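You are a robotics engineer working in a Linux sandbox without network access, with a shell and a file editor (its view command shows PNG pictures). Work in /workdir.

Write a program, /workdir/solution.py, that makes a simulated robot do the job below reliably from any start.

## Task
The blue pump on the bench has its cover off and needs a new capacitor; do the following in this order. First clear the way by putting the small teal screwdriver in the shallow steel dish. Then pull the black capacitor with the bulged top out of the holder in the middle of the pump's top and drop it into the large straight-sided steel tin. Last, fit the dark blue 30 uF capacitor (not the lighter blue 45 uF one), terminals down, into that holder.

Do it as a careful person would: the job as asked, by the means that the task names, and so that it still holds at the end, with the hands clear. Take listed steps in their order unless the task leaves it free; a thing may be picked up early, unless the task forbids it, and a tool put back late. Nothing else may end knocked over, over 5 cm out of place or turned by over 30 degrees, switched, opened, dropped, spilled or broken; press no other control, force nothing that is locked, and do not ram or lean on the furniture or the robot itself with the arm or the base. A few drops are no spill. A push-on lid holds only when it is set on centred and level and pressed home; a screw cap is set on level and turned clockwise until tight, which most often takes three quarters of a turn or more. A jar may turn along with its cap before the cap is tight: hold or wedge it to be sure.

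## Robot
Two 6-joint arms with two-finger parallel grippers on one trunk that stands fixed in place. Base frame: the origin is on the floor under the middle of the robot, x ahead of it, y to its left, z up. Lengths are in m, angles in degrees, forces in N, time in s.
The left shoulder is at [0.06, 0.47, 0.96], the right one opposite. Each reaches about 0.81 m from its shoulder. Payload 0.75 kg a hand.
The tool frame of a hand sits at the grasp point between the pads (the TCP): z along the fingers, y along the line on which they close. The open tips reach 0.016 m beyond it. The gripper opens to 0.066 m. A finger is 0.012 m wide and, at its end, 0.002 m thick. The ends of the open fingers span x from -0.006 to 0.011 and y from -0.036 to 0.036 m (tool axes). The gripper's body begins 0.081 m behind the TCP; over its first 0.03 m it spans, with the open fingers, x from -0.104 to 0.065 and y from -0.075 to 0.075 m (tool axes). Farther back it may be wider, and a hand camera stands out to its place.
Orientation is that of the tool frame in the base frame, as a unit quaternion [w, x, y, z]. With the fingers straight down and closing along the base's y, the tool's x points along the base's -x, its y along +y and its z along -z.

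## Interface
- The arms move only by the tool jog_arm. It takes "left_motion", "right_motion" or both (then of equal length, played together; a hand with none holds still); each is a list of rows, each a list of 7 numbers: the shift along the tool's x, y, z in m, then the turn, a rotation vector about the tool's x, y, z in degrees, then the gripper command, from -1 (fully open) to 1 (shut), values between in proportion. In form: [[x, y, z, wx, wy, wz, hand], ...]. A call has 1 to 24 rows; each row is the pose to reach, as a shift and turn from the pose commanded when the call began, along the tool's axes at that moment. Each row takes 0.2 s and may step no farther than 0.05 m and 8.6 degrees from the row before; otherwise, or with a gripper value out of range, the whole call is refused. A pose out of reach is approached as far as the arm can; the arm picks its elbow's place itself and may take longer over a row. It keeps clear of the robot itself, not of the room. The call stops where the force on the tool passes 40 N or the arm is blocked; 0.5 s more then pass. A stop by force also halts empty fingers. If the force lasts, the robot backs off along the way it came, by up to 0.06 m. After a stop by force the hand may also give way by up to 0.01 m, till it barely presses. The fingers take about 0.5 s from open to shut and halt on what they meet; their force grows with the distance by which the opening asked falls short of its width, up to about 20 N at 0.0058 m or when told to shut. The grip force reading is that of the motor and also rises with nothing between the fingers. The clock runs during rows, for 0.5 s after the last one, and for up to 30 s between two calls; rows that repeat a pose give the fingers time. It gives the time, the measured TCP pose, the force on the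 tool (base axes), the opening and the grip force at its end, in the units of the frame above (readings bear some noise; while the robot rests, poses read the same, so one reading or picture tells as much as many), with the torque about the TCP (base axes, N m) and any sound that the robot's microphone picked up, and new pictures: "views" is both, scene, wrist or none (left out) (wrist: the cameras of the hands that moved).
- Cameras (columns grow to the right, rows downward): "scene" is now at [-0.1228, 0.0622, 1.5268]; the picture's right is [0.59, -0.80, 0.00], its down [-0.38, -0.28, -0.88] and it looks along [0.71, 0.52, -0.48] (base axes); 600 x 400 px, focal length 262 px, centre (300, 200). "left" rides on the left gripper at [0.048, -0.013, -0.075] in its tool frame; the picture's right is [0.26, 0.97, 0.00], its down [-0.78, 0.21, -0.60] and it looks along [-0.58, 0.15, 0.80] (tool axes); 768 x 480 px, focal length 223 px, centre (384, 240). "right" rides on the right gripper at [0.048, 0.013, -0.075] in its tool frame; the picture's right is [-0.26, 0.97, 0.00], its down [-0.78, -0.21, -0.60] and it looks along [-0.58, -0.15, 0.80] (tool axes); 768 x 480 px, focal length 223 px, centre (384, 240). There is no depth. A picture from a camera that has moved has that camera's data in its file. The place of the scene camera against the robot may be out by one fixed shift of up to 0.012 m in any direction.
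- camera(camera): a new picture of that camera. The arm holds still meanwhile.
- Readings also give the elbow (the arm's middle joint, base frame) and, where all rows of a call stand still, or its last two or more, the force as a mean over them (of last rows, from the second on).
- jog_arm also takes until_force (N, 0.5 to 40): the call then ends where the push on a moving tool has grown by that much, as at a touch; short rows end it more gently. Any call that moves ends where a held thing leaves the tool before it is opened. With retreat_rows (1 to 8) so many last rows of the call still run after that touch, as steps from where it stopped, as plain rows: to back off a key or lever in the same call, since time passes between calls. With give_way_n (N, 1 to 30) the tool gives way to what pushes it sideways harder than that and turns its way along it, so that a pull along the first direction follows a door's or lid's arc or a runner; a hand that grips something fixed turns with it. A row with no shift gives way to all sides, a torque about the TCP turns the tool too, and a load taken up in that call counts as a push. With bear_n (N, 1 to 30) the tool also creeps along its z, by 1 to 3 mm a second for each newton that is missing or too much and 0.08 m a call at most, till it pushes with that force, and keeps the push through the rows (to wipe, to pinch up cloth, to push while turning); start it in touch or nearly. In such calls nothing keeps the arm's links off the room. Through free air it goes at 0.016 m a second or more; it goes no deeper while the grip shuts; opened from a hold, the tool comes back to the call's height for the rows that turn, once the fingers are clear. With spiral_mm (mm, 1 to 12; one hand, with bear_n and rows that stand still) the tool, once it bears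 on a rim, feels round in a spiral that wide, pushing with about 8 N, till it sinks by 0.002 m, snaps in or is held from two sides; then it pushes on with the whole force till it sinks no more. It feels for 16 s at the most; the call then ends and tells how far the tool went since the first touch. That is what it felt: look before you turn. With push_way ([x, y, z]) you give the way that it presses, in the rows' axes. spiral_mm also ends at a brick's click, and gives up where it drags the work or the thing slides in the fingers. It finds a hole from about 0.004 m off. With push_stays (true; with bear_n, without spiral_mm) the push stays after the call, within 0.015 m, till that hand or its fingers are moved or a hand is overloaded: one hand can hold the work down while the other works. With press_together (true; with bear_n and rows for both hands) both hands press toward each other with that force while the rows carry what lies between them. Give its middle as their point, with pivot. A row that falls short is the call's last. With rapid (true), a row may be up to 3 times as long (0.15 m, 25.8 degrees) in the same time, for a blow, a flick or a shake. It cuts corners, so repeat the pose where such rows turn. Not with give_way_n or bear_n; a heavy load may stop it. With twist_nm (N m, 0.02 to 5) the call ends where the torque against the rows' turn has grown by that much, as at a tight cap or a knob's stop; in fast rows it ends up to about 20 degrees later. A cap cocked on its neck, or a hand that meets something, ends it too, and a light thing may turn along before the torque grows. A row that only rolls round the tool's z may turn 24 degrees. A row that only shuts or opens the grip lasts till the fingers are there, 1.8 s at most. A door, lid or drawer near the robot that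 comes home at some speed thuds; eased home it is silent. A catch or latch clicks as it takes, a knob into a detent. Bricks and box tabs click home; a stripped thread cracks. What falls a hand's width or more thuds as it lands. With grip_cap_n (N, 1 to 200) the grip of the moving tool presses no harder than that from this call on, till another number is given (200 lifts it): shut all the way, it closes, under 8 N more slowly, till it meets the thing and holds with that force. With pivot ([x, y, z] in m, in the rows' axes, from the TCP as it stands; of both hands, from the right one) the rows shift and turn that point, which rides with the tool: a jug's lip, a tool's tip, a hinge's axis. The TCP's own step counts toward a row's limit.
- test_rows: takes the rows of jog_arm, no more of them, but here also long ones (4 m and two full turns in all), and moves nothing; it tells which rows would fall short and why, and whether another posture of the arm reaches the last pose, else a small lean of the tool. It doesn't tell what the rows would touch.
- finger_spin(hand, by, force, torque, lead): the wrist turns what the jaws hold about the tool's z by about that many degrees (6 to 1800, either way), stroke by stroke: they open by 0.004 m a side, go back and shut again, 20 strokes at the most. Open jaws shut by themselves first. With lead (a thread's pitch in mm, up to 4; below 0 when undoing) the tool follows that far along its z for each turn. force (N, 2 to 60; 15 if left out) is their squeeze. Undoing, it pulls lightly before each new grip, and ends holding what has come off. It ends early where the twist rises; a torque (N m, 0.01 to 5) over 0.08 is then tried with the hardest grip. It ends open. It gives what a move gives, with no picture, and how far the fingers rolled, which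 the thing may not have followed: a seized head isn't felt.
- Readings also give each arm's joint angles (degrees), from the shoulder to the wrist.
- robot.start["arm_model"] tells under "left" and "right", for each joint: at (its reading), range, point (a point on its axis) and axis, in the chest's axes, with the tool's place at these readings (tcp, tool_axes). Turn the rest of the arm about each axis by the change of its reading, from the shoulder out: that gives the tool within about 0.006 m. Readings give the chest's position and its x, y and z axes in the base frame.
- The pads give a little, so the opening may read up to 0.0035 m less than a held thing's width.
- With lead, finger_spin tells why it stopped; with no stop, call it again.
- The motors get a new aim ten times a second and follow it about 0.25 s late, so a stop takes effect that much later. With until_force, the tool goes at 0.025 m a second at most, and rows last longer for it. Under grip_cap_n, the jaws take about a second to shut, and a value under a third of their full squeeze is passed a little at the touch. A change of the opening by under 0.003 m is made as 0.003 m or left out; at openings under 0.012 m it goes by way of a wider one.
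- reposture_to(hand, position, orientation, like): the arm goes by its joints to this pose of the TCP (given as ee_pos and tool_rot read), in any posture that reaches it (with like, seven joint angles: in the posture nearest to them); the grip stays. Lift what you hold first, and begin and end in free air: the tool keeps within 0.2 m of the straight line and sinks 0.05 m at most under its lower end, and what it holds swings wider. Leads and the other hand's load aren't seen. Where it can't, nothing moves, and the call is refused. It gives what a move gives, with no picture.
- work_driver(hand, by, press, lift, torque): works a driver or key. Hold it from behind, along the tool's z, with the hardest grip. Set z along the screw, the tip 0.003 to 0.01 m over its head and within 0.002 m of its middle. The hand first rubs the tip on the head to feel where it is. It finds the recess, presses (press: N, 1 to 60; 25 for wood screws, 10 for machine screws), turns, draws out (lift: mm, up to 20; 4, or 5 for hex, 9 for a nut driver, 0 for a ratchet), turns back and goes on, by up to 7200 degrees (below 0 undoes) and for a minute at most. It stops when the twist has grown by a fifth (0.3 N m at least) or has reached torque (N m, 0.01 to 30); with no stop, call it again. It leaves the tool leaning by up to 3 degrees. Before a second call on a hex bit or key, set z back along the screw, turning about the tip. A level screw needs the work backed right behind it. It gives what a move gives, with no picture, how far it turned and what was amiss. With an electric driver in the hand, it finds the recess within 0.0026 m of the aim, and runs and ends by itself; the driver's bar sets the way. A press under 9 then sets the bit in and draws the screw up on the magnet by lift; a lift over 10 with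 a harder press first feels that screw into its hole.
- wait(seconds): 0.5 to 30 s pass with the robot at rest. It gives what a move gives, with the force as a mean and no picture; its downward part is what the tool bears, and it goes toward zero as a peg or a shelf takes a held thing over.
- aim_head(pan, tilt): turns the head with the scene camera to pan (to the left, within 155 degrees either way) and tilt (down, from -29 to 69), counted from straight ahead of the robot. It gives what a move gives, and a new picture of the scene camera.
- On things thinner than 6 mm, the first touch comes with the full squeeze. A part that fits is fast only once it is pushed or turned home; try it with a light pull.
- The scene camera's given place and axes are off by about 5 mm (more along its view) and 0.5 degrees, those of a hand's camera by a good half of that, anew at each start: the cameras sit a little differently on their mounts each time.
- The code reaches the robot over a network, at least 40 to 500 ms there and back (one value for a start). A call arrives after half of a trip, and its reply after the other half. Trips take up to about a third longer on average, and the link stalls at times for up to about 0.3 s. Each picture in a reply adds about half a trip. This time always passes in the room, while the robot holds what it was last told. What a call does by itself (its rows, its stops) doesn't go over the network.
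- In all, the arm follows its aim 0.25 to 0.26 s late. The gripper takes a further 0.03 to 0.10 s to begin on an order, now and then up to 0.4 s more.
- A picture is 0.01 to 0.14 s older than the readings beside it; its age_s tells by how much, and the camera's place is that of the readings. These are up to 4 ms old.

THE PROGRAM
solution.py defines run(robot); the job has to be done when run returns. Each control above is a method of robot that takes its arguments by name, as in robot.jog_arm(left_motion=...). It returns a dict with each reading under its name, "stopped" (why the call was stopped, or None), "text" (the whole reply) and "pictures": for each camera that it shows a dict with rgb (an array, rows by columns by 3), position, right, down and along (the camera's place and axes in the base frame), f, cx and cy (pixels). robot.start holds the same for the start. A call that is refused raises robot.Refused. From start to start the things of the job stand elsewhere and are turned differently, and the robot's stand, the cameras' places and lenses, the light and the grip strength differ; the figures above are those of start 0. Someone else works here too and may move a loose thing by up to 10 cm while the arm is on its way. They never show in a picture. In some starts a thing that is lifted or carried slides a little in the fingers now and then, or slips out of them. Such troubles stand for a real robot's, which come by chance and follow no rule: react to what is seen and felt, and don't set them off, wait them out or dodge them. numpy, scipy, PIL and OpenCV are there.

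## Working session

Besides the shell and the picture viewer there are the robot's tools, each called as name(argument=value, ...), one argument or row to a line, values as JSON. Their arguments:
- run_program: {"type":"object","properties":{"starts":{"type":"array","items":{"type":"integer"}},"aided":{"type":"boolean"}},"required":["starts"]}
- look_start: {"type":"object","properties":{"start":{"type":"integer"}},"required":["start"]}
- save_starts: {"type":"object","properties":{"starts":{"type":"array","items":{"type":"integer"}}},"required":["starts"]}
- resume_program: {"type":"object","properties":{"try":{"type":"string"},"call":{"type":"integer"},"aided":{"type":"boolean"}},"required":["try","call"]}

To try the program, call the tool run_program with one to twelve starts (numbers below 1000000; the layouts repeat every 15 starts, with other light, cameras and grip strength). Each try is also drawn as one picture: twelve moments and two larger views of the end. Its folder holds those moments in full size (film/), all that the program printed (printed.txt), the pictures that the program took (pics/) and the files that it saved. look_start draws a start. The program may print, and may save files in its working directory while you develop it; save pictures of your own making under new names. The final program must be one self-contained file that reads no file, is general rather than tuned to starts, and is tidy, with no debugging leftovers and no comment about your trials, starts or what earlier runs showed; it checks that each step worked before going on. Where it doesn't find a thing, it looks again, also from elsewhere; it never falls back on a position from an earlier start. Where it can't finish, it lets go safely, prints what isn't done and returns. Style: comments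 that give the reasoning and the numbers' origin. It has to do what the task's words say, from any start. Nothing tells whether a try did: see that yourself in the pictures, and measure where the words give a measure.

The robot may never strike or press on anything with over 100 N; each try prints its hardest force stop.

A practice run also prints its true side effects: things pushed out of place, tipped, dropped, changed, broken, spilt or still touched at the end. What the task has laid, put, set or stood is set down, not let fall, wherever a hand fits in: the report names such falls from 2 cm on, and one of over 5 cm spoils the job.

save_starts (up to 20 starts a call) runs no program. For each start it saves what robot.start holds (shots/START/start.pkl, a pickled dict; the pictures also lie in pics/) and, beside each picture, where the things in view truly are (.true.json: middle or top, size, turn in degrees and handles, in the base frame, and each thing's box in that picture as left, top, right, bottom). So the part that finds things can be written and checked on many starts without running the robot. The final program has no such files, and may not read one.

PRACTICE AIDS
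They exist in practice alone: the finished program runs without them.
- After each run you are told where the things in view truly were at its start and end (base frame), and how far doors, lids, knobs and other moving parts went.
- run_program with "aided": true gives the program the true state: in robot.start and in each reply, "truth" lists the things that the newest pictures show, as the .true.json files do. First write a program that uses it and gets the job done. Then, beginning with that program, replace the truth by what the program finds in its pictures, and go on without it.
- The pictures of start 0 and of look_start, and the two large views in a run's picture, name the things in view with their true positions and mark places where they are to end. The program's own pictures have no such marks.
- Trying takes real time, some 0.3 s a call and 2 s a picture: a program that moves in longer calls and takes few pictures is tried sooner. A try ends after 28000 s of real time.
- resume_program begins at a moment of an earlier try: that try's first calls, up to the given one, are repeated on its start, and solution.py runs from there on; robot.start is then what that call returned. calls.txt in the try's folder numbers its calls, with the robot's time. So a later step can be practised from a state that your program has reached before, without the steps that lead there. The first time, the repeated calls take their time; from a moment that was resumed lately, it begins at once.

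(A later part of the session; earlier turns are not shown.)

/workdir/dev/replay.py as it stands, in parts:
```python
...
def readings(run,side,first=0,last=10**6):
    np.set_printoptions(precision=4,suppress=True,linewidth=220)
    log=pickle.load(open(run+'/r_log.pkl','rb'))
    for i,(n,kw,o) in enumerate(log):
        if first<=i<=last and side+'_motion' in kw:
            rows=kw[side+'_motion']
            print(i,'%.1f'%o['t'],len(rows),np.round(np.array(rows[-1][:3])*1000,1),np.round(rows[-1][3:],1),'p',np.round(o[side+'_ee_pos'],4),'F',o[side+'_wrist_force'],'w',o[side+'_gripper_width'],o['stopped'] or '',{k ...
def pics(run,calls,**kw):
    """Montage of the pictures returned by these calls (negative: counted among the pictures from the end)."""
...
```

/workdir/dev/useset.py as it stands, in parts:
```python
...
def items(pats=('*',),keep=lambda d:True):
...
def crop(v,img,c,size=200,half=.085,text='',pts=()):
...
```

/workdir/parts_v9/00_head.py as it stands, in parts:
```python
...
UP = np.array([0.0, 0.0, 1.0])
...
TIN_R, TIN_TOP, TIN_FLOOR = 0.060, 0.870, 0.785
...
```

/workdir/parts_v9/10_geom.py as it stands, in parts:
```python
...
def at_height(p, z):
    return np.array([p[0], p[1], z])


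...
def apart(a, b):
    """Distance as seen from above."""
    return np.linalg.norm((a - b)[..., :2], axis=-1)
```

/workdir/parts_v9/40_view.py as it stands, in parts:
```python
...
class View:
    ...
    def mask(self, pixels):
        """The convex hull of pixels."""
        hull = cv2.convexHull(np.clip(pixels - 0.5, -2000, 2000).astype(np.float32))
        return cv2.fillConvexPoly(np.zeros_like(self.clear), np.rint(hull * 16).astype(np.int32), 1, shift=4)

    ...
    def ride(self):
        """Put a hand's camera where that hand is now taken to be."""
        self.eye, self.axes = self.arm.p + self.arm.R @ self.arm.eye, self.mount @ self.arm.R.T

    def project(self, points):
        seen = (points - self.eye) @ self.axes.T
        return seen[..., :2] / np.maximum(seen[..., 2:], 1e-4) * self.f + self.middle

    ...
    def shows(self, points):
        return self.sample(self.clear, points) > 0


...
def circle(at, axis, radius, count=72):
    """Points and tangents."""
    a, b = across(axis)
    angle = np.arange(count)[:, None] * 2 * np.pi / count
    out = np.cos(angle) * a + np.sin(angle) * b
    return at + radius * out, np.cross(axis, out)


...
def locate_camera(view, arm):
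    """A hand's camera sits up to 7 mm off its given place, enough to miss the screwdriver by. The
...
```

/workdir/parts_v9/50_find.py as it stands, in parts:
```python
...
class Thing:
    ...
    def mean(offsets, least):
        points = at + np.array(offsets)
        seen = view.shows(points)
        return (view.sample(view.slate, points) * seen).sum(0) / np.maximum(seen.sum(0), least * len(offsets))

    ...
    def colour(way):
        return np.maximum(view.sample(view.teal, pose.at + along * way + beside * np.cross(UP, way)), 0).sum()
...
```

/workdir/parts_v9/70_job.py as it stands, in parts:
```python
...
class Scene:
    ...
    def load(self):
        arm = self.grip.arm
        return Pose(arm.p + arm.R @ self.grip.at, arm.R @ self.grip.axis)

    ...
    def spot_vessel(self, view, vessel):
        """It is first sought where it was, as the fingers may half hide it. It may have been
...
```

```bash
cd /workdir && cat parts/50_find.py
```

```text
# ---------------------------------------------------------------- finding round things

@dataclass(frozen=True)
class Ring:
    """A circle on a thing, `rise` above its top face, and what marks it in a picture."""
    radius: float
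    rise: float
    image: str
    contrast: float
    line: bool = False


# Contrasts are about half of what these edges show in a dim, hazy picture.
DECK_RINGS = (Ring(DECK_R, 0.0, "red", 0.04), Ring(FLANGE_R, 0.0, "blue", 0.04),
              Ring(RING_R, 0.001, "light", 0.2, line=True))
DISH_RINGS = (Ring(DISH_R - 0.002, 0.0, "light", 0.06, line=True), Ring(DISH_R - 0.0015, 0.0, "blue", 0.015),
              Ring(DISH_FLOOR_R, -0.036, "light", 0.1))
TIN_RINGS = (Ring(TIN_R - 0.001, 0.0, "light", 0.1, line=True),)
# From afar the tin's thin rim is faint, and the dark wall inside it has to help.
FAR_TIN_RINGS = (Ring(TIN_R - 0.001, 0.0, "light", 0.05, line=True), Ring(TIN_R - 0.005, 0.0, "dark", 0.2))


def level_grid(around, half, cell):
    t = np.arange(-half, half + cell / 2, cell)
    return around + np.stack([*np.meshgrid(t, t, indexing="ij"), np.zeros((len(t), len(t)))], -1)


def ring_votes(view, ring, grid, cell, margin):
    """For each inner cell of a level grid: the share of the ring round it that is marked in
    the picture, and the share that is in sight."""
    flat = view.sample(getattr(view, ring.image), grid + ring.rise * UP) / ring.contrast
    seen = view.shows(grid + ring.rise * UP)
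    count = len(grid) - 2 * margin
    votes, sight = np.zeros((2, count, count))

    def shifted(image, way, extra):
        i, j = np.rint(way[:2] * (ring.radius / cell + extra)).astype(int) + margin
        return image[i:i + count, j:j + count]

    ways = level(np.arange(48) * 2 * np.pi / 48)
    for way in ways:
        inner, on, outer = (shifted(flat, way, extra) for extra in (-2, 0, 2))
        signal = on - np.maximum(inner, outer) if ring.line else inner - outer
        votes += np.clip(signal, -0.5, 1) * shifted(seen, way, 0)
        sight += shifted(seen, way, 0)
    return votes / len(ways), sight / len(ways)


def find_rings(view, rings, around, half, lifts=(0.0,), allowed=None):
    """The best place for an upright round thing within `half` of `around`, at any of the given
    changes of height. Its fit is the vote, less for a thing that is partly hidden."""
    cell = max(np.linalg.norm(around - view.eye) / view.f, 0.0015)
    margin = int(max(ring.radius for ring in rings) / cell) + 4
    grid = level_grid(around, half + margin * cell, cell)
    inner = grid[margin:-margin, margin:-margin]
    free = True if allowed is None else allowed(inner)
    best = Pose(around, UP, 0.0)
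    for lift in lifts:
        votes, sight = np.mean([ring_votes(view, ring, grid + lift * UP, cell, margin) for ring in rings], 0)
        score = votes / np.sqrt(np.maximum(sight, 0.3)) * free
        peak = np.unravel_index(score.argmax(), score.shape)
        if score[peak] > best.fit:
            best = Pose(inner[peak] + lift * UP, UP, score[peak])
    return best


def snap_rings(view, rings, guesses, sway):
    """The best fit of a round thing from any of the guesses."""
    def edges(at, axis):
        return [Edge(*circle(at + ring.rise * axis, axis, ring.radius), at + ring.rise * axis,
                     getattr(view, ring.image), ring.contrast, ring.line) for ring in rings]
    return max((snap(view, pose, edges, (8, 6, 4, 3, 2), sway) for pose in guesses), key=lambda pose: pose.fit)


def find_pump(view, allowed):
    """The pump from afar: where a column of its size is steel blue, and the air round it is not."""
    r, g, b = view.rgb.transpose(2, 0, 1)
    steel = (view.blue > np.median(view.blue) + 0.08) & (b - g < 0.62 * (b - r)) & (b - r < 0.55 * b)
    steel = cv2.blur(steel.astype(np.float32), (3, 3))
    grid = level_grid(np.zeros(3), 1.3, 0.01)
    side = unit(np.cross(grid - view.eye, UP))

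    def share(offsets, heights):
        return np.mean([view.sample(steel, grid + x * side + z * UP) for x in offsets for z in heights], 0)

    body = np.linspace(BENCH, DECK - 0.05, 10)
    score = (share(np.linspace(-0.06, 0.06, 5), body) - 0.6 * share((-0.11, 0.11), body)
             - 0.4 * share((-0.04, 0, 0.04), (BENCH - 0.13, BENCH - 0.1, DECK, DECK + 0.03)))
    peak = np.unravel_index((score * allowed(grid)).argmax(), score.shape)
    return Pose(at_height(grid[peak], DECK), UP, score[peak])


def pump_yaw(view, deck):
    """The way that the pump is turned, by the red lead on its deck; None if that is hidden."""
    r, g, b = view.rgb.transpose(2, 0, 1)
    points = deck + 0.004 * UP + level(np.arange(360) * DEG) * np.linspace(0.031, 0.043, 5)[:, None, None]
    redness, seen = view.sample((r - g) / (r + g + b + 30), points), view.shows(points)
    if seen.mean() < 0.5:
        return None
    lead = uniform_filter1d(((redness - np.median(redness[seen])) * seen).mean(0), 5, mode="wrap")
    return lead.argmax() * DEG - LEAD_AT if lead.max() > 0.035 else None


def bare(view, spot):
    """Whether the bench round a spot has the warm tone of the wood near by, as far as it shows."""
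    points = level_grid(spot, 0.15, 0.005).reshape(-1, 3)
    points = points[view.shows(points)]
    tone = view.sample(view.red, points)
    odd = np.abs(tone - np.percentile(tone, 65))[apart(points, spot) < 0.045] > 0.06
    return odd.sum() <= 0.2 * len(odd)


# ---------------------------------------------------------------- finding the loose things

def navy(view):
    """(blue - green) / (blue - red) is 0.70 to 0.85 on the 30 uF sleeve and 0.5 to 0.65 on the 45 uF one."""
    r, g, b = view.rgb.transpose(2, 0, 1)
    return (b - g > 0.66 * (b - r)) & (b - g > 0.22 * b + 6)


def teal(view):
    """The same ratio is 0.2 to 0.35 on the screwdriver's handle, and 0.5 on the pump's paint."""
    r, g, b = view.rgb.transpose(2, 0, 1)
    return (b - g < 0.42 * (b - r)) & (view.teal > 0.055) & (b > 0.9 * g)


def black(view):
    return view.slate > 0.6


@dataclass(eq=False)
class Vessel:
    """`at` is the middle of its rim; `doubts` are places where a close look did not find it."""
    name: str
    rings: tuple
    far_rings: tuple
    radius: float
    top: float
    floor: float
    at: np.ndarray = None
    doubts: list = field(default_factory=list)


@dataclass(eq=False)
class Thing:
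    """A loose thing. Its body is a cylinder; its pose is that cylinder's middle, with the axis toward
    a capacitor's top or the screwdriver's blade. `profile` lists radii and heights of its coloured
    part. It is best gripped with the fingers dipping by `pitch`; `last` is where it left them."""
    name: str
    radius: float
    half: float
    profile: tuple
    colour: callable
    image: str
    contrast: float
    pitch: float
    vessel: Vessel = None
    blade: float = 0.0
    pose: Pose = None
    last: np.ndarray = None
    doubts: list = field(default_factory=list)

    def opening(self, tight=False):
        """Some 10 mm to spare on each side, or 4 mm where it is tight."""
        return 2 * self.radius + (0.008 if tight else 0.018 if self.blade else 0.021)

    def spheres(self, at, axis):
        end = (self.half - self.radius) * axis
        body = beads(at - end, at + end, self.radius, 5)
        if not self.blade:
            return body
        return np.vstack([body, beads(at + end, at + (self.half + self.blade) * axis, 0.0025, 8)[2:]])

    def height(self, axis):
        """How far its middle is above its lowest point."""
        rise = axis[..., 2]
        return np.maximum(self.half * np.abs(rise) + self.radius * np.sqrt(np.maximum(1 - rise ** 2, 0)),
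                          -(self.half + self.blade) * rise)

    def resting(self, spot, axis):
        """Its pose when it rests on the level of `spot`, with its middle right above that."""
        return Pose(spot + self.height(axis) * UP, axis)


def outline(view, thing, at, axis):
    """Points and tangents, evenly spread on the silhouette of a thing's coloured part."""
    points = np.vstack([circle(at + height * axis, axis, radius, 60)[0] for radius, height in thing.profile])
    pixels = np.clip(view.project(points), -2000, 2000).astype(np.float32)
    corners = cv2.convexHull(pixels, returnPoints=False).ravel()
    after = np.roll(corners, -1)
    lengths = np.linalg.norm(pixels[after] - pixels[corners], axis=1) + 1e-3
    index, share = np.divmod(np.interp(np.arange(0.5, 90) / 90 * lengths.sum(), np.r_[0, lengths.cumsum()],
                                       np.arange(len(corners) + 1)), 1)
    start, end = points[corners[index.astype(int)]], points[after[index.astype(int)]]
    return start + share[:, None] * (end - start), end - start


def hull_of(thing, pose, floor, spare=0.001):
    """Points that enclose a thing down to `floor`."""
    profile = [*thing.profile, (0.002, thing.half + thing.blade)]
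    points = np.vstack([circle(pose.at + height * pose.axis, pose.axis, radius + spare)[0] for radius, height in profile])
    return np.maximum(points, [-np.inf, -np.inf, floor])


def overlap(view, thing, pose, mask):
    """Intersection over union of a mask and a thing's silhouette, where they are in sight."""
    shape = view.mask(view.project(outline(view, thing, pose.at, pose.axis)[0]))
    return (shape & mask & view.clear).sum() / max(((shape | mask) & view.clear).sum(), 0.6 * shape.sum(), 1)


def patches(view, thing, around):
    """Masks of the patches of a thing's colour that are large enough to be it, with print and
    glare filled in. As a patch may run into a fainter neighbour, its stronger part is offered too."""
    scale = view.f / np.linalg.norm(around - view.eye)
    gap, least = int(0.12 * thing.radius * scale) * 2 + 1, max(0.2 * (thing.radius * scale) ** 2 * np.pi, 5)

    def parts(mask):
        mask = cv2.morphologyEx(mask & view.clear, cv2.MORPH_CLOSE, np.ones((gap, gap), np.uint8))
        count, labels, stats, _ = cv2.connectedComponentsWithStats(mask)
        return [labels == k for k in range(1, count) if stats[k, 4] >= least]

    strength, whole = getattr(view, thing.image), parts(thing.colour(view))
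    cores = [core for part in whole for core in parts(part & (strength > np.percentile(strength[part], (10, 90)).mean()))]
    return [view.mask(view.pixels[part]) for part in whole + cores]


def find_thing(view, thing, around, half):
    """Poses, best first, in which the thing would look like a patch within `half` of `around`
    if it stood or lay on that level. Which end of a lying thing is which is left open."""
    def match(mask, middle, axis):
        height = around[2] + thing.height(axis)
        # The near end looms larger, so the silhouette's middle is not the thing's.
        shape = cv2.moments(view.project(outline(view, thing, view.on_level(middle, height), axis)[0]).astype(np.float32))
        at = view.on_level(2 * middle - np.array([shape["m10"], shape["m01"]]) / (shape["m00"] + 1e-9), height)
        return Pose(at, axis, overlap(view, thing, Pose(at, axis), mask))

    found = []
    for mask in patches(view, thing, around):
        middle = view.pixels[mask > 0].mean(0)
        if apart(view.on_level(middle, around[2] + thing.radius), around) < half:
            heading = max(np.arange(6) * 30 * DEG, key=lambda heading: match(mask, middle, level(heading)).fit)
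            found.append(max((match(mask, middle, axis) for axis in level(heading + np.arange(-16, 17, 4) * DEG)),
                             key=lambda pose: pose.fit))
            found += [] if thing.blade else [match(mask, middle, UP)]
    return sorted(found, key=lambda pose: -pose.fit)


def stands_out(view, thing, at, axis):
    """How much more of the black capacitor's tone there is just inside its outline than just outside."""
    def mean(offsets, least):
        points = at + np.array(offsets)
        seen = view.shows(points)
        return (view.sample(view.slate, points) * seen).sum(0) / np.maximum(seen.sum(0), least * len(offsets))

    sight = unit(at - view.eye)
    side = unit(np.cross(axis, sight))
    fore, side = np.cross(sight, side), thing.radius * side
    end = thing.half * axis + thing.radius * np.abs(sight @ axis)[..., None] * fore
    along = np.linspace(-0.85, 0.85, 5) * thing.half
    inside = [t * axis + s * side for t in along for s in (-0.8, 0, 0.8)] + [way * (end - 0.006 * fore) for way in (1, -1)]
    outside = [t * axis + s * side for t in along for s in (-1.25, 1.25)]
    outside += [way * (end + 0.007 * fore) + s * side for way in (1, -1) for s in (-0.5, 0.5)]
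    return mean(inside, 0.75) - mean(outside, 0.1)


def find_black(view, thing, around, half):
    """As find_thing, for the black capacitor. Print and gloss break its patch up, and steel runs
    into it, so every place and heading is tried."""
    grid = level_grid(around, half, 0.004).reshape(-1, 3)
    grid = grid[(view.sample(view.slate * view.clear, grid + 0.03 * UP) > 0.5) & (apart(grid, view.eye) < 0.35)]
    found = []
    for axes in (UP[None], level(np.arange(18) * 10 * DEG)):
        scores = np.array([stands_out(view, thing, grid + thing.height(axis) * UP, axis) for axis in axes])
        while scores.max(initial=0) > 0.3:
            k, cell = np.unravel_index(scores.argmax(), scores.shape)
            found.append(Pose(grid[cell] + thing.height(axes[k]) * UP, axes[k], scores[k, cell]))
            scores[:, apart(grid, grid[cell]) < 0.04] = 0
    return found


def snap_thing(view, thing, guesses, sway, floor=0.0):
    """The best fit of a capacitor's outline from any of the guesses. Below `floor` it is hidden."""
    def edges(at, axis):
        points, tangents = outline(view, thing, at, axis)
        shown = points[:, 2] > floor
        return [Edge(points[shown], tangents[shown], at, getattr(view, thing.image), thing.contrast)]
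    return max((snap(view, pose, edges, (10, 6, 3, 2), sway) for pose in guesses), key=lambda pose: pose.fit)


def fit_capacitor(view, thing, guesses):
    """Good fits near the guesses; as a neighbour may have spoilt those, each is also tried 1 cm
    to all sides. The 45 uF one has much the same outline and is navy in its shade, but a quarter
    or more of it is a greener blue that the 30 uF one never shows."""
    poses = [snap_thing(view, thing, [Pose(guess.at + shift, guess.axis)], 2 * DEG)
             for guess in guesses for shift in level_grid(np.zeros(3), 0.01, 0.01).reshape(-1, 3)]
    r, g, b = view.rgb.transpose(2, 0, 1)
    colour, azure = thing.colour(view), g - r > 0.29 * b

    def sound(pose):
        points = outline(view, thing, pose.at, pose.axis)[0]
        shape = view.mask(view.project(points)) & view.clear > 0
        return view.shows(points).mean() > 0.6 and azure[shape].mean() < 0.12 < colour[shape].mean()
    return [pose for pose in poses if pose.fit > 0.6 and sound(pose)]


def fit_held(view, thing, guesses):
    """The 30 uF capacitor in the hand. Seen from its top, its print and its bevel can catch the
    outline, which then leaves blue outside. So the free end is also tried swung by 8 degrees to all
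    sides, and each hundredth more of blue inside counts like six hundredths more of the edges met.
    Along its axis all of these look alike, so they have to be plainly better."""
    def inside(pose):
        return view.behind(hull_of(thing, pose, 0.0, 0.0)) & view.clear

    def merit(pose):
        return pose.fit + 6 * (blue * inside(pose)).sum() / area

    best = snap_thing(view, thing, guesses, 2 * DEG)
    best = top_way(view, best, best.axis)
    blue = cv2.morphologyEx(np.clip(view.navy / 0.03 - 2, -1, 1), cv2.MORPH_CLOSE, np.ones((7, 7)))
    area = max(inside(best).sum(), 1)
    for _ in range(3 * ((view.eye - best.at) @ best.axis > thing.half)):
        held = (view.arm.p - best.at) @ best.axis
        swung = max((snap_thing(view, thing, [Pose(best.at - held * way, unit(best.axis + way))], 2 * DEG)
                     for way in circle(0, best.axis, 0.14, 6)[0]), key=merit)
        if merit(swung) < merit(best) + 0.04:
            break
        best = swung
    return best


def fit_black(view, thing, guesses):
    """Fits near the guesses, with either end as the top; edges and tone count alike. Where it
    rests, its shadow is as dark as itself, so the edges are taken from both as well."""
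    sooty = replace(thing, image="soot", contrast=0.3)
    poses = [snap_thing(view, sooty, [Pose(guess.at, way * guess.axis)], 2 * DEG)
             for guess in guesses for way in (1, -1)[:1 + guess.lies]]
    return [Pose(pose.at, pose.axis, (pose.fit + stands_out(view, thing, pose.at, pose.axis)) / 2) for pose in poses]


def top_way(view, pose, likely):
    """The 30 uF capacitor's pose with the axis turned to its top. That face is blue, with a tone of
    0.24 or more. The other has rings of brass, and as the outline may have left it out, they are
    sought up to 9 mm beyond. Where neither shows plainly, from the side or for glare, the axis
    takes the `likely` way."""
    (_, low), _, (_, high) = SLEEVE
    middle = pose.at + (low + high) / 2 * pose.axis
    near = pose.axis * np.sign((view.eye - middle) @ pose.axis)
    face = middle + (high - low) / 2 * near
    rings = np.vstack([circle(face + out * near, near, radius, 24)[0]
                       for out, radius in product((-0.003, 0.003, 0.009), (0.002, 0.009, 0.011))])
    if view.shows(rings).mean() > 0.7 and unit(view.eye - face) @ near > 0.35:
        r, g, b = (view.sample(view.rgb[..., k], rings[view.shows(rings)]) for k in range(3))
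        brass, blue = np.array([np.minimum(r, 1.3 * g) - b, b - r]) / (r + g + b + 30)
        likely = -near if np.mean(brass > 0.12) > 0.1 else near if np.median(blue) > 0.2 else likely
    axis = near if near @ likely > 0 else -near
    return Pose(middle - (low + high) / 2 * axis, axis, pose.fit)


def blade_way(view, pose):
    """The axis of a lying screwdriver, turned to the blade: on that side the handle has its waist,
    and so about 40 % less of its colour."""
    along, beside = np.linspace(0.008, 0.02, 9)[:, None, None], np.linspace(-0.008, 0.008, 17)[:, None]

    def colour(way):
        return np.maximum(view.sample(view.teal, pose.at + along * way + beside * np.cross(UP, way)), 0).sum()
    return min(pose.axis, -pose.axis, key=colour)
```

```bash
cd /workdir && cat dev/replay.py dev/useset.py dev/mkset.py dev/tail.py; ls sets runs
```

```text
"""Replays a recorded try against the current parts (calls must come in the same order)."""
import pickle,sys
from dev.lib import *
import sol_lib
from dev.rec import fmt
class End(BaseException): pass
class Replay:
    class Refused(Exception): pass
    def __init__(s,run,upto=None):
        s.log=pickle.load(open(run+'/r_log.pkl','rb')); s.start=s.log[0][2]; s.i=0; s.upto=upto or len(s.log)-1
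    def __getattr__(s,n):
        def g(**kw):
            if n=='test_rows': return {}
            if s.i>=s.upto: raise End('end of log at %s'%n)
            s.i+=1
            if s.log[s.i][0]!=n: raise End('call %d: %s, recorded %s'%(s.i,n,s.log[s.i][0]))
            return s.log[s.i][2]
        return g
def replay(run,upto=None,quiet=False):
    r=Replay(run,upto); jobs=[]
    np.set_printoptions(precision=4,suppress=True,linewidth=220)
    init=Job.__init__
    def ini(self,*a): init(self,*a); jobs.append(self)
    Job.__init__=ini
    Scene.note=lambda self,*a: quiet or print(r.i,*map(fmt,a))
    try: sol_lib.run(r)
    except (End,Trouble) as e: print('ended',repr(e))
    Job.__init__=init
    return jobs[0],r
def readings(run,side,first=0,last=10**6):
    np.set_printoptions(precision=4,suppress=True,linewidth=220)
    log=pickle.load(open(run+'/r_log.pkl','rb'))
    for i,(n,kw,o) in enumerate(log):
        if first<=i<=last and side+'_motion' in kw:
            rows=kw[side+'_motion']
            print(i,'%.1f'%o['t'],len(rows),np.round(np.array(rows[-1][:3])*1000,1),np.round(rows[-1][3:],1),'p',np.round(o[side+'_ee_pos'],4),'F',o[side+'_wrist_force'],'w',o[side+'_gripper_width'],o['stopped'] or '',{k:v for k,v in kw.items() if 'motion' not in k and k!='push_way'} or '')
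def pics(run,calls,**kw):
    """Montage of the pictures returned by these calls (negative: counted among the pictures from the end)."""
    log=pickle.load(open(run+'/r_log.pkl','rb')); has=[i for i,l in enumerate(log) if l[2].get('pictures')]; ims=[]
    for c in calls:
        c=has[c] if c<0 else c
        a=np.array(list(log[c][2]['pictures'].values())[0]['rgb']).copy()
        x,y=(kw.get('crop') or (0,0))[:2]
        cv2.putText(a,str(c),(x+4,y+18),0,.6,(0,255,0),2); ims.append(a)
    mont(ims,'/workdir/pics/m.png',**kw)
def views(run,calls=None):
    log=pickle.load(open(run+'/r_log.pkl','rb')); arms={s:Arm(Fake(log[0][2]),s) for s in ('left','right')}; has=[i for i,l in enumerate(log) if l[0]=='camera' and l[1]['camera']!='scene']
    calls=has if calls is None else [has[c] if c<0 else c for c in calls]
    for i,(n,kw,o) in enumerate(log):
        if 'left_ee_pos' in o: [a.read(o) for a in arms.values()]
        if i in calls and i in has:
            arm=arms[kw['camera']]; v=View(o['pictures'][arm.side],arm.blockers(),arm); v.arm=arm; v.i=i
            yield v
from dev.lib import *
import pickle,glob
from copy import deepcopy
from dev.rec import fmt
OLD='bulged capacitor'
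def axis_of(t): 
    return UP if t.get('tilt',0)<30 else level(np.array((t['yaw']+90)*DEG))
def items(pats=('*',),keep=lambda d:True):
    for f in sorted(sum((glob.glob('/workdir/sets/%s.pkl'%p) for p in pats),[])):
        start,out=pickle.load(open(f,'rb')); first={}
        start['pictures']=pickle.load(open('/workdir/runs/%s/r_log.pkl'%out[0]['run'],'rb'))[0][2]['pictures']; base=Job(Fake(start))
        for d in out:
            for k,t in d['T'].items(): first.setdefault(k,t)
        for d in out:
            T=d['T']={**first,**d['T']}
            if not keep(d): continue
            job=deepcopy(base,{id(base.robot):base.robot}); arm=job.arms[d['side']=='right']; arm.offsets=d['offsets']; arm.casts=d['casts'][:-1]
            for a in job.arms: a.read(d['o'])
            job.deck=at_height(first[OLD]['centre'],DECK); job.yaw=np.array((first[OLD]['yaw']-130)*DEG)
            job.dish.at=at_height(T['nut dish']['centre'],DISH_TOP); job.tin.at=at_height(T['scrap tin']['centre'],TIN_TOP)
            job.old.last=job.deck
            v=View(d['o']['pictures'][arm.side],arm.blockers(),arm); v.tag='%s:%d'%(d['run'][1:].replace('_start','/'),d['i'])
            yield job,v,d
def crop(v,img,c,size=200,half=.085,text='',pts=()):
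    d=np.linalg.norm(c-v.eye); x,y=v.project(c); h=half*v.f/d; s=size/2/h
    M=np.array([[s,0,size/2-s*(x-.5)],[0,s,size/2-s*(y-.5)]]); img=np.clip(img,0,255).astype(np.uint8)
    a=cv2.warpAffine(img if img.ndim==3 else cv2.cvtColor(img,cv2.COLOR_GRAY2RGB),M,(size,size),flags=cv2.INTER_LINEAR)
    for P,col in pts:
        for u,w in (v.project(P)-[x,y])*s+size/2:
            if abs(u)<1e4 and abs(w)<1e4: cv2.circle(a,(int(u),int(w)),1,col,-1)
    cv2.putText(a,text,(2,12),0,.42,(0,255,0),1); return a
"""Collects hand pictures of aided runs with the truth and the calibration of that moment -> sets/RUN.pkl"""
from dev.replay import *
import re
os.makedirs('sets',exist_ok=True)
for run in sys.argv[1:]:
    log=pickle.load(open('runs/'+run+'/r_log.pkl','rb')); offs={}
    for l in open('runs/'+run+'/trace.txt'):
        w=l.split()
        if len(w)>2 and w[1]=='deck' and float(w[2])>.55: offs[int(w[0])]=np.array(re.findall(r'\[([^\]]*)\]',l)[-1].split(),float)*DEG
    arms={s:Arm(Fake(log[0][2]),s) for s in ('left','right')}; T={}; out=[]; got=[]
    for i,(n,kw,o) in enumerate(log):
        now={t['name']:t for t in o.get('truth') or []}; T.update(now)
        if 'left_ee_pos' in o: last=o; [a.read(o) for a in arms.values()]
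        if n=='camera':
            arm=arms[kw['camera']]
            if i in offs: arm.offsets=offs[i]; arm.read(last)
            v=View(o['pictures'][arm.side],(),arm); key=np.r_[v.eye,v.axes[2]*.1,*[T[k]['centre'] for k in ('bulged capacitor',CAP) if k in T]]
            if any(len(k)==len(key) and np.abs(k-key).max()<.015 for k in got): continue
            got.append(key)
            out.append(dict(i=i,run=run,o={k:x for k,x in {**last,**o}.items() if k!='truth'},side=arm.side,offsets=arm.offsets.copy(),casts=list(arm.casts),T=dict(T),now=set(now)))
    start={k:x for k,x in log[0][2].items() if k not in('pictures','truth')}
    pickle.dump((start,out),open('sets/'+run+'.pkl','wb')); print(run,len(out))


import sys, time
sys.path.insert(0,'/workdir')
from dev.rec import Rec, fmt
_run=run
def run(robot):
    robot=Rec(robot); f=open('trace.txt','w')
    def note(self,*a): print(len(robot.log)-1,*map(fmt,a),file=f,flush=True)
    Scene.note=note
    try: _run(robot)
    except Exception as e:
        import traceback; traceback.print_exc(file=f); print('CRASH',repr(e),[x.name for x in traceback.extract_tb(e.__traceback__)][2:])
    finally: robot.save(); print('cpu %.0f'%time.process_time(),file=f,flush=True)
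runs:
002_start1
003_start1
004_start1
005_start3
006_start14
006_start2
006_start4
006_start5
007_start2
007_start5
008_start1
008_start14
008_start19
008_start30
008_start33
008_start38
008_start42
008_start51
009_start5
010_start5
010_start9
011_start5
012_start5
012_start7
012_start9
014_start2
014_start7
014_start9
015_start9
016_start7
016_start9
017_start1
017_start2
017_start6
017_start7
018_start6
019_start7
020_start0
020_start10
020_start12
020_start14
020_start3
020_start5
021_start0
021_start10
021_start11
021_start12
021_start13
021_start4
021_start8
021_start9
022_start10
022_start13
022_start14
022_start4
022_start8
022_start9
023_start1
023_start14
023_start4
023_start8
024_start0
024_start6
024_start7
024_start9
025_start10
025_start13
025_start6
025_start7
026_start0
026_start1
026_start10
026_start12
026_start3
026_start6
027_start0
027_start1
027_start12
027_start3
027_start6
028_start0
028_start2
028_start4
028_start5
028_start8
028_start9
029_start11
029_start13
029_start2
029_start5
029_start8
029_start9
030_start1
030_start10
030_start11
030_start14
030_start6
030_start7
031_start10
031_start13
031_start14
032_start0
032_start12
032_start3
032_start4
032_start7
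032_start8
033_start210
033_start211
033_start212
033_start213
033_start214
033_start215
033_start216
033_start3
034_start217
034_start218
034_start219
034_start220
034_start221
034_start222
034_start223
034_start224

sets:
025_start10.pkl
025_start13.pkl
025_start6.pkl
025_start7.pkl
026_start0.pkl
026_start1.pkl
026_start10.pkl
026_start12.pkl
026_start3.pkl
026_start6.pkl
027_start0.pkl
027_start1.pkl
027_start12.pkl
027_start3.pkl
027_start6.pkl
028_start0.pkl
028_start2.pkl
028_start4.pkl
028_start5.pkl
028_start8.pkl
028_start9.pkl
029_start11.pkl
029_start13.pkl
029_start2.pkl
029_start5.pkl
029_start8.pkl
029_start9.pkl
032_start0.pkl
032_start12.pkl
032_start3.pkl
032_start4.pkl
032_start7.pkl
032_start8.pkl
```

```bash
cd /workdir && grep -h "in vessel" runs/*/trace.txt | awk '{print $4, $5}' | sort | awk '{a[$1]=a[$1]" "$2} END {for (k in a) print k, a[k]}'; grep "in vessel" runs/03[2-4]*/trace.txt | sed 's/runs.//; s/.trace.txt//' | awk '{printf "%s %s %s; ", $1, $4, $5}'
```

```text
screwdriver  0.00 0.00 0.00 0.00 0.00 0.00 0.00 0.00 0.00 0.00 0.00 0.00 0.00 0.00 0.00 0.00 0.00 0.00 0.00 0.00 0.00 0.00 0.00 0.00 0.00 0.00 0.00 0.00 0.00 0.00 0.00 0.00 0.00 0.00 0.00 0.00 0.00 0.00 0.00 0.00 0.00 0.00 0.00 0.00 0.00 0.00 0.00 0.00 0.00 0.00 0.00 0.00 0.00 0.00 0.00 0.00 0.00 0.00 0.00 0.00 0.00 0.00 0.00 0.00 0.00 0.00 0.00 0.00 0.00 0.00 0.00 0.00 0.00 0.00 0.00 0.00 0.00 0.00 0.00 0.00 0.00 0.00 0.00 0.00 0.00 0.00 0.00 0.00 0.00 0.00 0.00 0.00 0.00 0.00 0.00 0.00 0.00 0.00 0.00 0.00 0.00 0.00 0.00 0.00 0.00 0.00 0.00 0.00 0.00 0.00 0.00 0.00 0.00 0.00 0.00 0.00 0.00 0.00 0.00 0.00 0.00 0.00 0.00 0.00 0.00 0.00 0.00 0.00 0.00 0.00 0.00 0.00 0.00 0.00 0.00 0.00 0.00 0.00 0.00 0.00 0.00 0.00 0.00 0.00 0.00 0.00 0.00 0.00 0.00 0.00 0.00 0.00 0.00 0.00 0.00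 0.00 0.00 0.00 0.00 0.00 0.00 0.00 0.00 0.00 0.00 0.00 0.00 0.00 0.00 0.00 0.00 0.00 0.00 0.00 0.00 0.00 0.00 0.00 0.00 0.00 0.00 0.00 0.00 0.00 0.01 0.02 0.02 0.02 0.02 0.03 0.03 0.03 0.03 0.03 0.03 0.04 0.04 0.05 0.12 0.12 0.93 1.05 1.06 1.07 1.07 1.08 1.08 1.08 1.08 1.08 1.08 1.08 1.09 1.09 1.11 1.12 1.12 1.12 1.14 1.14 1.15 1.17 1.17 1.18 1.18 1.19 1.20 1.22 1.23 1.23 1.23 1.24 1.25 1.25 1.26 1.26 1.26 1.26 1.27 1.29 1.29 1.32 1.32 1.34 1.39 1.41 1.44 1.45 1.46 1.47 1.49 1.49 1.51 1.52 1.52 1.54 1.55 1.56 1.58 1.58 1.66 1.67 1.68 1.68 1.72 1.73 1.75 1.78 1.85 1.89 1.94 1.94 1.95 2.02 2.07 2.13 2.27 2.28 2.39 2.52 2.84 5.05 6.38
bulged  capacitor capacitor capacitor capacitor capacitor capacitor capacitor capacitor capacitor capacitor capacitor capacitor capacitor capacitor capacitor capacitor capacitor capacitor capacitor capacitor capacitor capacitor capacitor capacitor capacitor capacitor capacitor capacitor capacitor capacitor capacitor capacitor capacitor capacitor capacitor capacitor capacitor capacitor capacitor capacitor capacitor capacitor capacitor capacitor capacitor capacitor capacitor capacitor capacitor capacitor capacitor capacitor capacitor capacitor capacitor capacitor capacitor capacitor capacitor capacitor capacitor capacitor capacitor capacitor capacitor capacitor capacitor capacitor capacitor capacitor capacitor capacitor capacitor capacitor capacitor capacitor capacitor capacitor capacitor capacitor capacitor capacitor capacitor capacitor capacitor capacitor capacitor capacitor capacitor capacitor capacitor capacitor capacitor capacitor capacitor capacitor capacitor capacitor capacitor capacitor capacitor capacitor capacitor capacitor capacitor capacitor capacitor capacitor capacitor capacitor capacitor capacitor capacitor capacitor capacitor capacitor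 capacitor capacitor capacitor capacitor capacitor capacitor capacitor capacitor capacitor capacitor capacitor capacitor capacitor capacitor capacitor capacitor capacitor capacitor capacitor capacitor capacitor capacitor capacitor capacitor capacitor capacitor capacitor capacitor capacitor capacitor capacitor capacitor capacitor capacitor capacitor capacitor capacitor capacitor capacitor capacitor capacitor capacitor capacitor capacitor capacitor capacitor capacitor capacitor capacitor capacitor capacitor capacitor capacitor capacitor capacitor capacitor capacitor capacitor capacitor capacitor capacitor capacitor capacitor capacitor capacitor capacitor capacitor capacitor capacitor capacitor capacitor capacitor capacitor capacitor capacitor capacitor capacitor capacitor capacitor capacitor capacitor capacitor capacitor capacitor capacitor capacitor capacitor capacitor capacitor
032_start0:33 screwdriver 0.00; 032_start0:36 screwdriver 0.00; 032_start0:39 screwdriver 0.00; 032_start0:55 screwdriver 0.00; 032_start0:57 screwdriver 0.00; 032_start0:95 screwdriver 0.00; 032_start0:98 screwdriver 0.00; 032_start0:101 screwdriver 0.00; 032_start0:117 screwdriver 0.00; 032_start0:119 screwdriver 0.00; 032_start0:157 screwdriver 0.00; 032_start0:160 screwdriver 0.00; 032_start0:163 screwdriver 0.00; 032_start0:179 screwdriver 0.00; 032_start0:181 screwdriver 0.00; 032_start12:28 screwdriver 0.00; 032_start12:33 screwdriver 0.00; 032_start12:37 screwdriver 0.00; 032_start12:60 screwdriver 1.46; 032_start12:188 bulged capacitor; 032_start3:68 screwdriver 0.00; 032_start3:76 screwdriver 0.00; 032_start3:78 screwdriver 0.00; 032_start3:130 screwdriver 0.00; 032_start3:138 screwdriver 0.00; 032_start3:140 screwdriver 0.00; 032_start4:22 screwdriver 0.93; 032_start4:48 bulged capacitor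; 032_start7:24 screwdriver 1.58; 032_start7:50 bulged capacitor; 032_start8:34 screwdriver 0.00; 032_start8:37 screwdriver 0.00; 032_start8:54 screwdriver 0.00; 032_start8:56 screwdriver 0.00; 032_start8:59 screwdriver 0.00; 032_start8:76 screwdriver 0.00; 032_start8:78 screwdriver 0.00; 032_start8:92 screwdriver 0.00; 032_start8:98 screwdriver 0.00; 032_start8:115 screwdriver 0.00; 032_start8:117 screwdriver 0.00; 032_start8:130 screwdriver 0.00; 032_start8:132 screwdriver 0.00; 032_start8:142 screwdriver 0.00; 032_start8:148 screwdriver 0.00; 032_start8:170 screwdriver 1.52; 032_start8:196 bulged capacitor; 033_start210:27 screwdriver 1.12; 033_start210:53 bulged capacitor; 033_start211:30 screwdriver 1.73; 033_start211:86 bulged capacitor; 033_start212:35 screwdriver 1.39; 033_start212:60 bulged capacitor; 033_start213:32 screwdriver 2.27; 033_start213:57 bulged capacitor; 033_start214:34 screwdriver 1.08; 033_start214:63 bulged capacitor; 033_start215:37 screwdriver 1.07; 033_start215:62 bulged capacitor; 033_start216:28 screwdriver 1.49; 033_start216:72 bulged capacitor; 033_start3:37 screwdriver 1.94; 033_start3:61 bulged capacitor; 034_start217:28 screwdriver 1.29; 034_start217:66 bulged capacitor; 034_start218:27 screwdriver 1.08; 034_start218:79 bulged capacitor; 034_start219:28 screwdriver 1.32; 034_start219:108 bulged capacitor; 034_start220:27 screwdriver 1.07; 034_start220:68 bulged capacitor; 034_start220:75 bulged capacitor; 034_start220:120 bulged capacitor; 034_start220:127 bulged capacitor; 034_start220:172 bulged capacitor; 034_start220:179 bulged capacitor; 034_start221:28 screwdriver 1.18; 034_start221:70 bulged capacitor; 034_start221:98 bulged capacitor; 034_start221:105 bulged capacitor; 034_start221:152 bulged capacitor; 034_start221:159 bulged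 capacitor; 034_start221:206 bulged capacitor; 034_start221:212 bulged capacitor; 034_start222:37 screwdriver 1.52; 034_start222:63 bulged capacitor; 034_start223:27 screwdriver 1.08; 034_start223:52 bulged capacitor; 034_start224:32 screwdriver 1.94; 034_start224:147 bulged capacitor; 
```

```bash
cd /workdir && grep -h "in vessel" runs/*/trace.txt | grep -E "bulged|old" | awk '{print $NF}' | sort -n | tr '\n' ' '; echo; grep "in vessel" runs/0[23]*/trace.txt | grep bulged | sed 's/runs.//; s/.trace.txt//' | awk '$NF>0.02 && $NF<0.9 {printf "%s %s; ", $1, $NF}'; python3 - <<'E'
from dev.replay import *
pics('runs/034_start222',[54,63],cols=2)
readings('runs/034_start222','left',52,64)
E
```

```text
0.00 0.00 0.00 0.00 0.00 0.00 0.00 0.00 0.00 0.00 0.00 0.00 0.00 0.00 0.00 0.00 0.00 0.00 0.00 0.00 0.00 0.00 0.00 0.00 0.00 0.00 0.00 0.00 0.00 0.00 0.00 0.00 0.00 0.00 0.00 0.00 0.00 0.00 0.00 0.00 0.00 0.00 0.00 0.00 0.00 0.00 0.00 0.00 0.00 0.00 0.00 0.00 0.00 0.00 0.00 0.00 0.00 0.00 0.00 0.00 0.00 0.00 0.00 0.00 0.00 0.00 0.00 0.00 0.00 0.00 0.00 0.00 0.00 0.00 0.00 0.00 0.00 0.00 0.00 0.00 0.00 0.00 0.00 0.00 0.00 0.00 0.00 0.00 0.00 0.00 0.00 0.00 0.00 0.00 0.00 0.00 0.00 0.00 0.00 0.00 0.00 0.00 0.00 0.00 0.00 0.00 0.00 0.00 0.00 0.00 0.00 0.00 0.00 0.00 0.00 0.00 0.00 0.01 0.01 0.01 0.01 0.02 0.02 0.02 0.03 0.03 0.04 0.04 0.04 0.05 0.06 0.08 0.09 0.09 0.09 0.11 0.15 0.15 0.17 0.18 0.39 0.39 0.40 0.41 0.44 0.45 0.47 0.48 0.53 0.53 0.55 0.55 0.55 0.55 0.56 0.57 0.58 0.58 0.58 0.58 0.58 0.59 0.59 0.59 0.61 0.61 0.63 0.65 0.65 0.67 0.67 0.67 0.71 0.72 0.73 0.74 0.75 0.76 0.77 0.79 0.79 0.81 0.82 0.82 0.84 0.85 0.93 0.98 0.99 0.99 1.03 1.07 1.08 1.08 1.11 1.14 1.17 1.17 1.25 1.26 1.33 1.62 1.63 1.65 2.04 
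020_start12:128 0.41; 020_start3:69 0.67; 021_start0:63 0.53; 021_start11:53 0.61; 021_start4:73 0.77; 022_start13:80 0.84; 022_start4:110 0.82; 022_start8:53 0.63; 024_start0:141 0.03; 024_start7:61 0.18; 024_start9:74 0.79; 025_start10:64 0.59; 025_start13:80 0.15; 026_start1:114 0.04; 026_start1:150 0.05; 026_start1:187 0.09; 026_start1:189 0.08; 026_start1:272 0.09; 026_start1:274 0.09; 026_start1:312 0.11; 026_start1:349 0.39; 026_start10:82 0.82; 026_start12:85 0.15; 026_start3:82 0.04; 026_start6:95 0.17; 027_start0:149 0.72; 027_start3:102 0.04; 028_start2:56 0.45; 028_start4:52 0.58; 028_start5:54 0.65; 028_start9:437 0.03; 029_start13:57 0.67; 029_start2:59 0.47; 029_start5:63 0.74; 029_start8:52 0.85; 029_start9:53 0.59; 030_start1:91 0.55; 030_start6:60 0.48; 030_start7:54 0.58; 031_start10:55 0.67; 031_start13:52 0.58; 031_start14:64 0.55; 032_start12:188 0.55; 032_start4:48 0.81; 032_start7:50 0.75; 032_start8:196 0.59; 033_start210:53 0.65; 033_start211:86 0.57; 033_start212:60 0.58; 033_start213:57 0.61; 033_start214:63 0.53; 033_start3:61 0.55; 034_start219:108 0.79; 034_start220:127 0.06; 034_start222:63 0.44; 034_start223:52 0.73; 034_start224:147 0.58; 52 114.9 4 [0. 0. 0.] [0. 0. 0. 1.] p [0.5181 0.1725 1.1161] F [-9.4, 2.7, 0.0] w 0.0395  
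53 116.4 3 [ 26.7  -1.6 -19.5] [0.2 0.1 0.1 1. ] p [0.5185 0.1737 1.1423] F [-14.6, 8.2, -9.3] w 0.0395  
55 118.4 3 [ 20.1   1.8 -14.3] [-0.1 -0.1  0.1  1. ] p [0.5177 0.1713 1.1662] F [-15.4, 8.4, -11.9] w 0.0395  
56 120.6 1 [ 23.4  -1.2 -18.5] [ 0.2 -0.  -0.1  1. ] p [0.5173 0.1711 1.1955] F [-16.0, 7.8, -12.6] w 0.0395  
57 125.3 17 [157.8 168.   92.7] [-5.  38.2 13.9  1. ] p [ 0.5006 -0.0706  1.2609] F [-8.4, 7.2, -2.2] w 0.0 stopped: FAULT 
58 127.8 4 [0. 0. 0.] [ 0.   0.   0.  -0.8] p [ 0.5007 -0.0705  1.2608] F [0.2, -0.7, -0.3] w 0.0608  
59 131.7 15 [ -99.9 -196.5 -503.6] [ 26.3 -64.7   2.   -0.8] p [0.4226 0.4702 1.2086] F [11.9, -0.4, 9.1] w 0.0608  
```

View /workdir/pics/m.png

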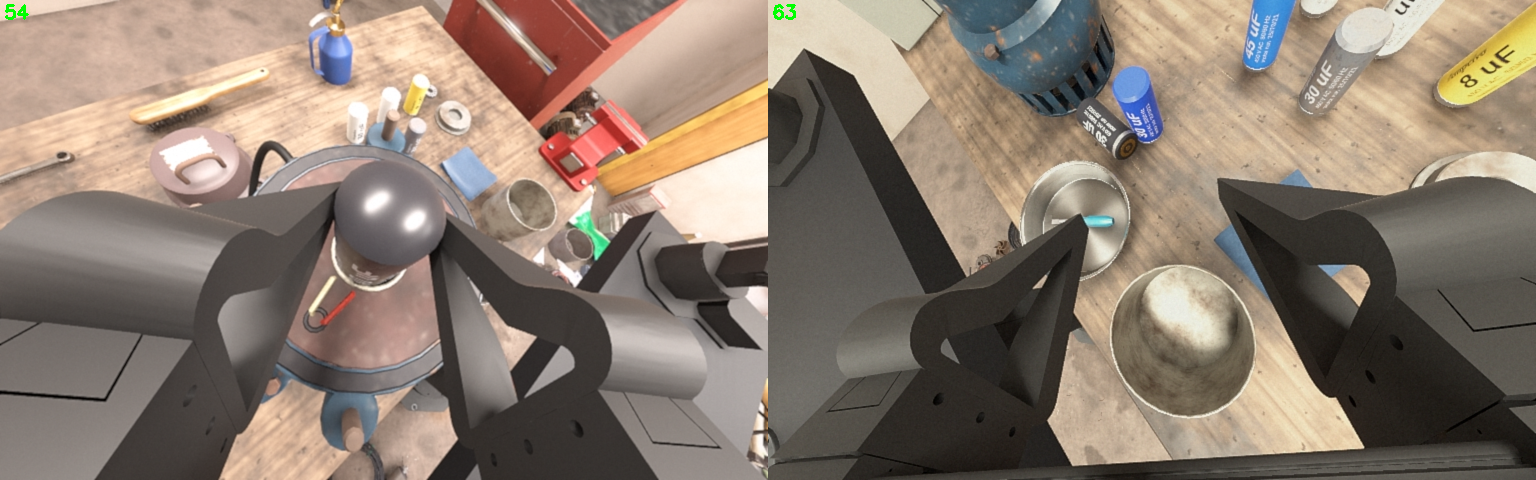

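```bash
cd /workdir && python3 -m dev.mkset $(ls runs | grep -E '^03[034]') 2>&1 | tr '\n' ' '; cat > dev/t80.py <<'E'
from dev.useset import *
import pickle
rows=[]
def keep(d):
    o=d['o']; eye=np.array(o['pictures'][d['side']]['position']); t=d['T']['scrap tin']['centre']
    return 0.6*apart(eye,np.array(t))<eye[2]-TIN_TOP<0.28
for job,v,d in items(('*',),keep):
    locate_camera(v,v.arm); v.ride()
    ves=job.tin; thing=job.old
    if v.arm.width<0.05: continue
    if not 0.7*apart(v.eye,ves.at)<v.eye[2]-ves.top<.25 or v.shows(circle(ves.at,UP,ves.radius)[0]).mean()<.4 or not job.spot_vessel(v,ves): continue
    floor=at_height(ves.at,ves.floor)
    mouth=v.mask(v.project(circle(ves.at,UP,ves.radius-.008)[0]))
    side=4*thing.radius*thing.half*(v.f/np.linalg.norm(floor+thing.radius*UP-v.eye))**2
    share=(thing.colour(v)&mouth&v.clear).sum()/side
    c=np.array(d['T'][OLD]['centre']); inn=apart(c,np.array(d['T']['scrap tin']['centre']))<.05 and c[2]<.9
    rows.append(dict(tag=v.tag,inn=bool(inn),now=OLD in d['now'],share=share,side=side,rgb=crop(v,v.rgb,ves.at,160,.075),m=crop(v,(thing.colour(v)&mouth&v.clear)*255,ves.at,160,.075),
        px=v.rgb[(mouth&v.clear)>0],slate=v.slate[(mouth&v.clear)>0],l75=np.percentile(v.light,75),light=v.light[(mouth&v.clear)>0]))
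pickle.dump(rows,open('pics/tin.pkl','wb'))
for r in sorted(rows,key=lambda r:r['share']):
    if r['share']>.02 or r['inn']: print(r['tag'],int(r['inn']),int(r['now']),'%.2f'%r['share'],end=' | ')
print(len(rows))
E
python3 -m dev.t80
```

```text
030_start1 47 030_start10 21 030_start11 37 030_start14 44 030_start6 41 030_start7 34 033_start210 24 033_start211 38 033_start212 31 033_start213 42 033_start214 26 033_start215 33 033_start216 24 033_start3 31 034_start217 27 034_start218 29 034_start219 55 034_start220 25 034_start221 28 034_start222 23 034_start223 31 034_start224 52 29/13:101 1 1 0.00 | 30/6:159 1 1 0.00 | 25/10:131 0 1 0.02 | 29/5:84 1 1 0.06 | 30/10:66 0 0 0.08 | 29/13:151 1 1 0.10 | 32/8:80 0 1 0.12 | 34/222:63 0 1 0.44 | 28/2:56 1 1 0.46 | 29/13:95 1 1 0.47 | 29/2:59 1 1 0.48 | 30/6:60 1 1 0.48 | 34/219:148 1 0 0.53 | 33/214:63 1 1 0.53 | 32/12:188 1 1 0.55 | 33/3:61 1 1 0.55 | 30/1:91 1 1 0.55 | 28/5:208 1 1 0.57 | 33/211:86 1 1 0.57 | 34/224:147 1 1 0.57 | 30/7:54 1 1 0.57 | 28/4:52 1 1 0.58 | 33/212:60 1 1 0.59 | 29/9:53 1 1 0.60 | 32/8:196 1 1 0.60 | 28/5:108 1 1 0.60 | 33/213:57 1 1 0.62 | 28/5:90 1 1 0.62 | 30/6:147 1 1 0.64 | 33/210:53 1 1 0.65 | 28/5:54 1 1 0.66 | 29/13:57 1 1 0.66 | 29/13:97 1 1 0.70 | 27/0:149 1 1 0.71 | 34/223:52 1 1 0.74 | 29/5:63 1 1 0.74 | 32/7:50 1 1 0.76 | 34/219:108 1 1 0.79 | 28/4:72 1 1 0.80 | 26/10:82 1 1 0.80 | 32/4:48 1 1 0.82 | 28/5:56 1 1 0.82 | 30/6:153 1 1 0.82 | 30/6:311 1 1 0.82 | 29/8:52 1 1 0.85 | 30/6:86 1 1 0.89 | 30/6:121 1 1 0.90 | 29/5:88 1 1 0.93 | 29/5:66 1 1 0.93 | 30/1:115 1 1 0.97 | 27/12:120 1 1 0.98 | 34/218:79 1 1 0.99 | 28/5:138 1 1 1.02 | 33/216:72 1 1 1.02 | 30/1:118 1 1 1.05 | 28/0:56 1 1 1.07 | 25/7:92 1 1 1.09 | 27/1:81 1 1 1.11 | 28/8:52 1 1 1.18 | 29/13:145 1 1 1.19 | 30/11:67 1 1 1.26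 | 29/11:54 1 1 1.26 | 33/215:62 1 1 1.34 | 28/5:227 1 1 1.46 | 33/215:65 1 1 1.53 | 27/3:362 1 1 1.63 | 34/217:66 1 1 1.65 | 28/5:212 1 1 1.72 | 29/5:135 1 1 1.73 | 29/8:121 1 1 1.92 | 28/5:187 1 1 2.13 | 136
```

```bash
cd /workdir && python3 - <<'E'
from dev.lib import *
import pickle
rows=pickle.load(open('pics/tin.pkl','rb'))
neg=sorted([r for r in rows if not r['inn']],key=lambda r:-r['share'])[:9]
pos=sorted([r for r in rows if r['inn']],key=lambda r:r['share'])[:18]
ims=[]
for k in range(0,27,9):
    g=(neg+pos)[k:k+9]
    for r in g:
        a=r['rgb'].copy(); cv2.putText(a,'%s %.2f'%(r['tag'],r['share']),(2,12),0,.4,(0,255,0),1); ims.append(a)
    ims+= [r['m'] for r in g]
W=np.vstack([np.hstack(ims[k:k+9]) for k in range(0,len(ims),9)])
cv2.imwrite('pics/m.png',W[...,::-1]); print(W.shape)
E
```

```text
(960, 1440, 3)
```

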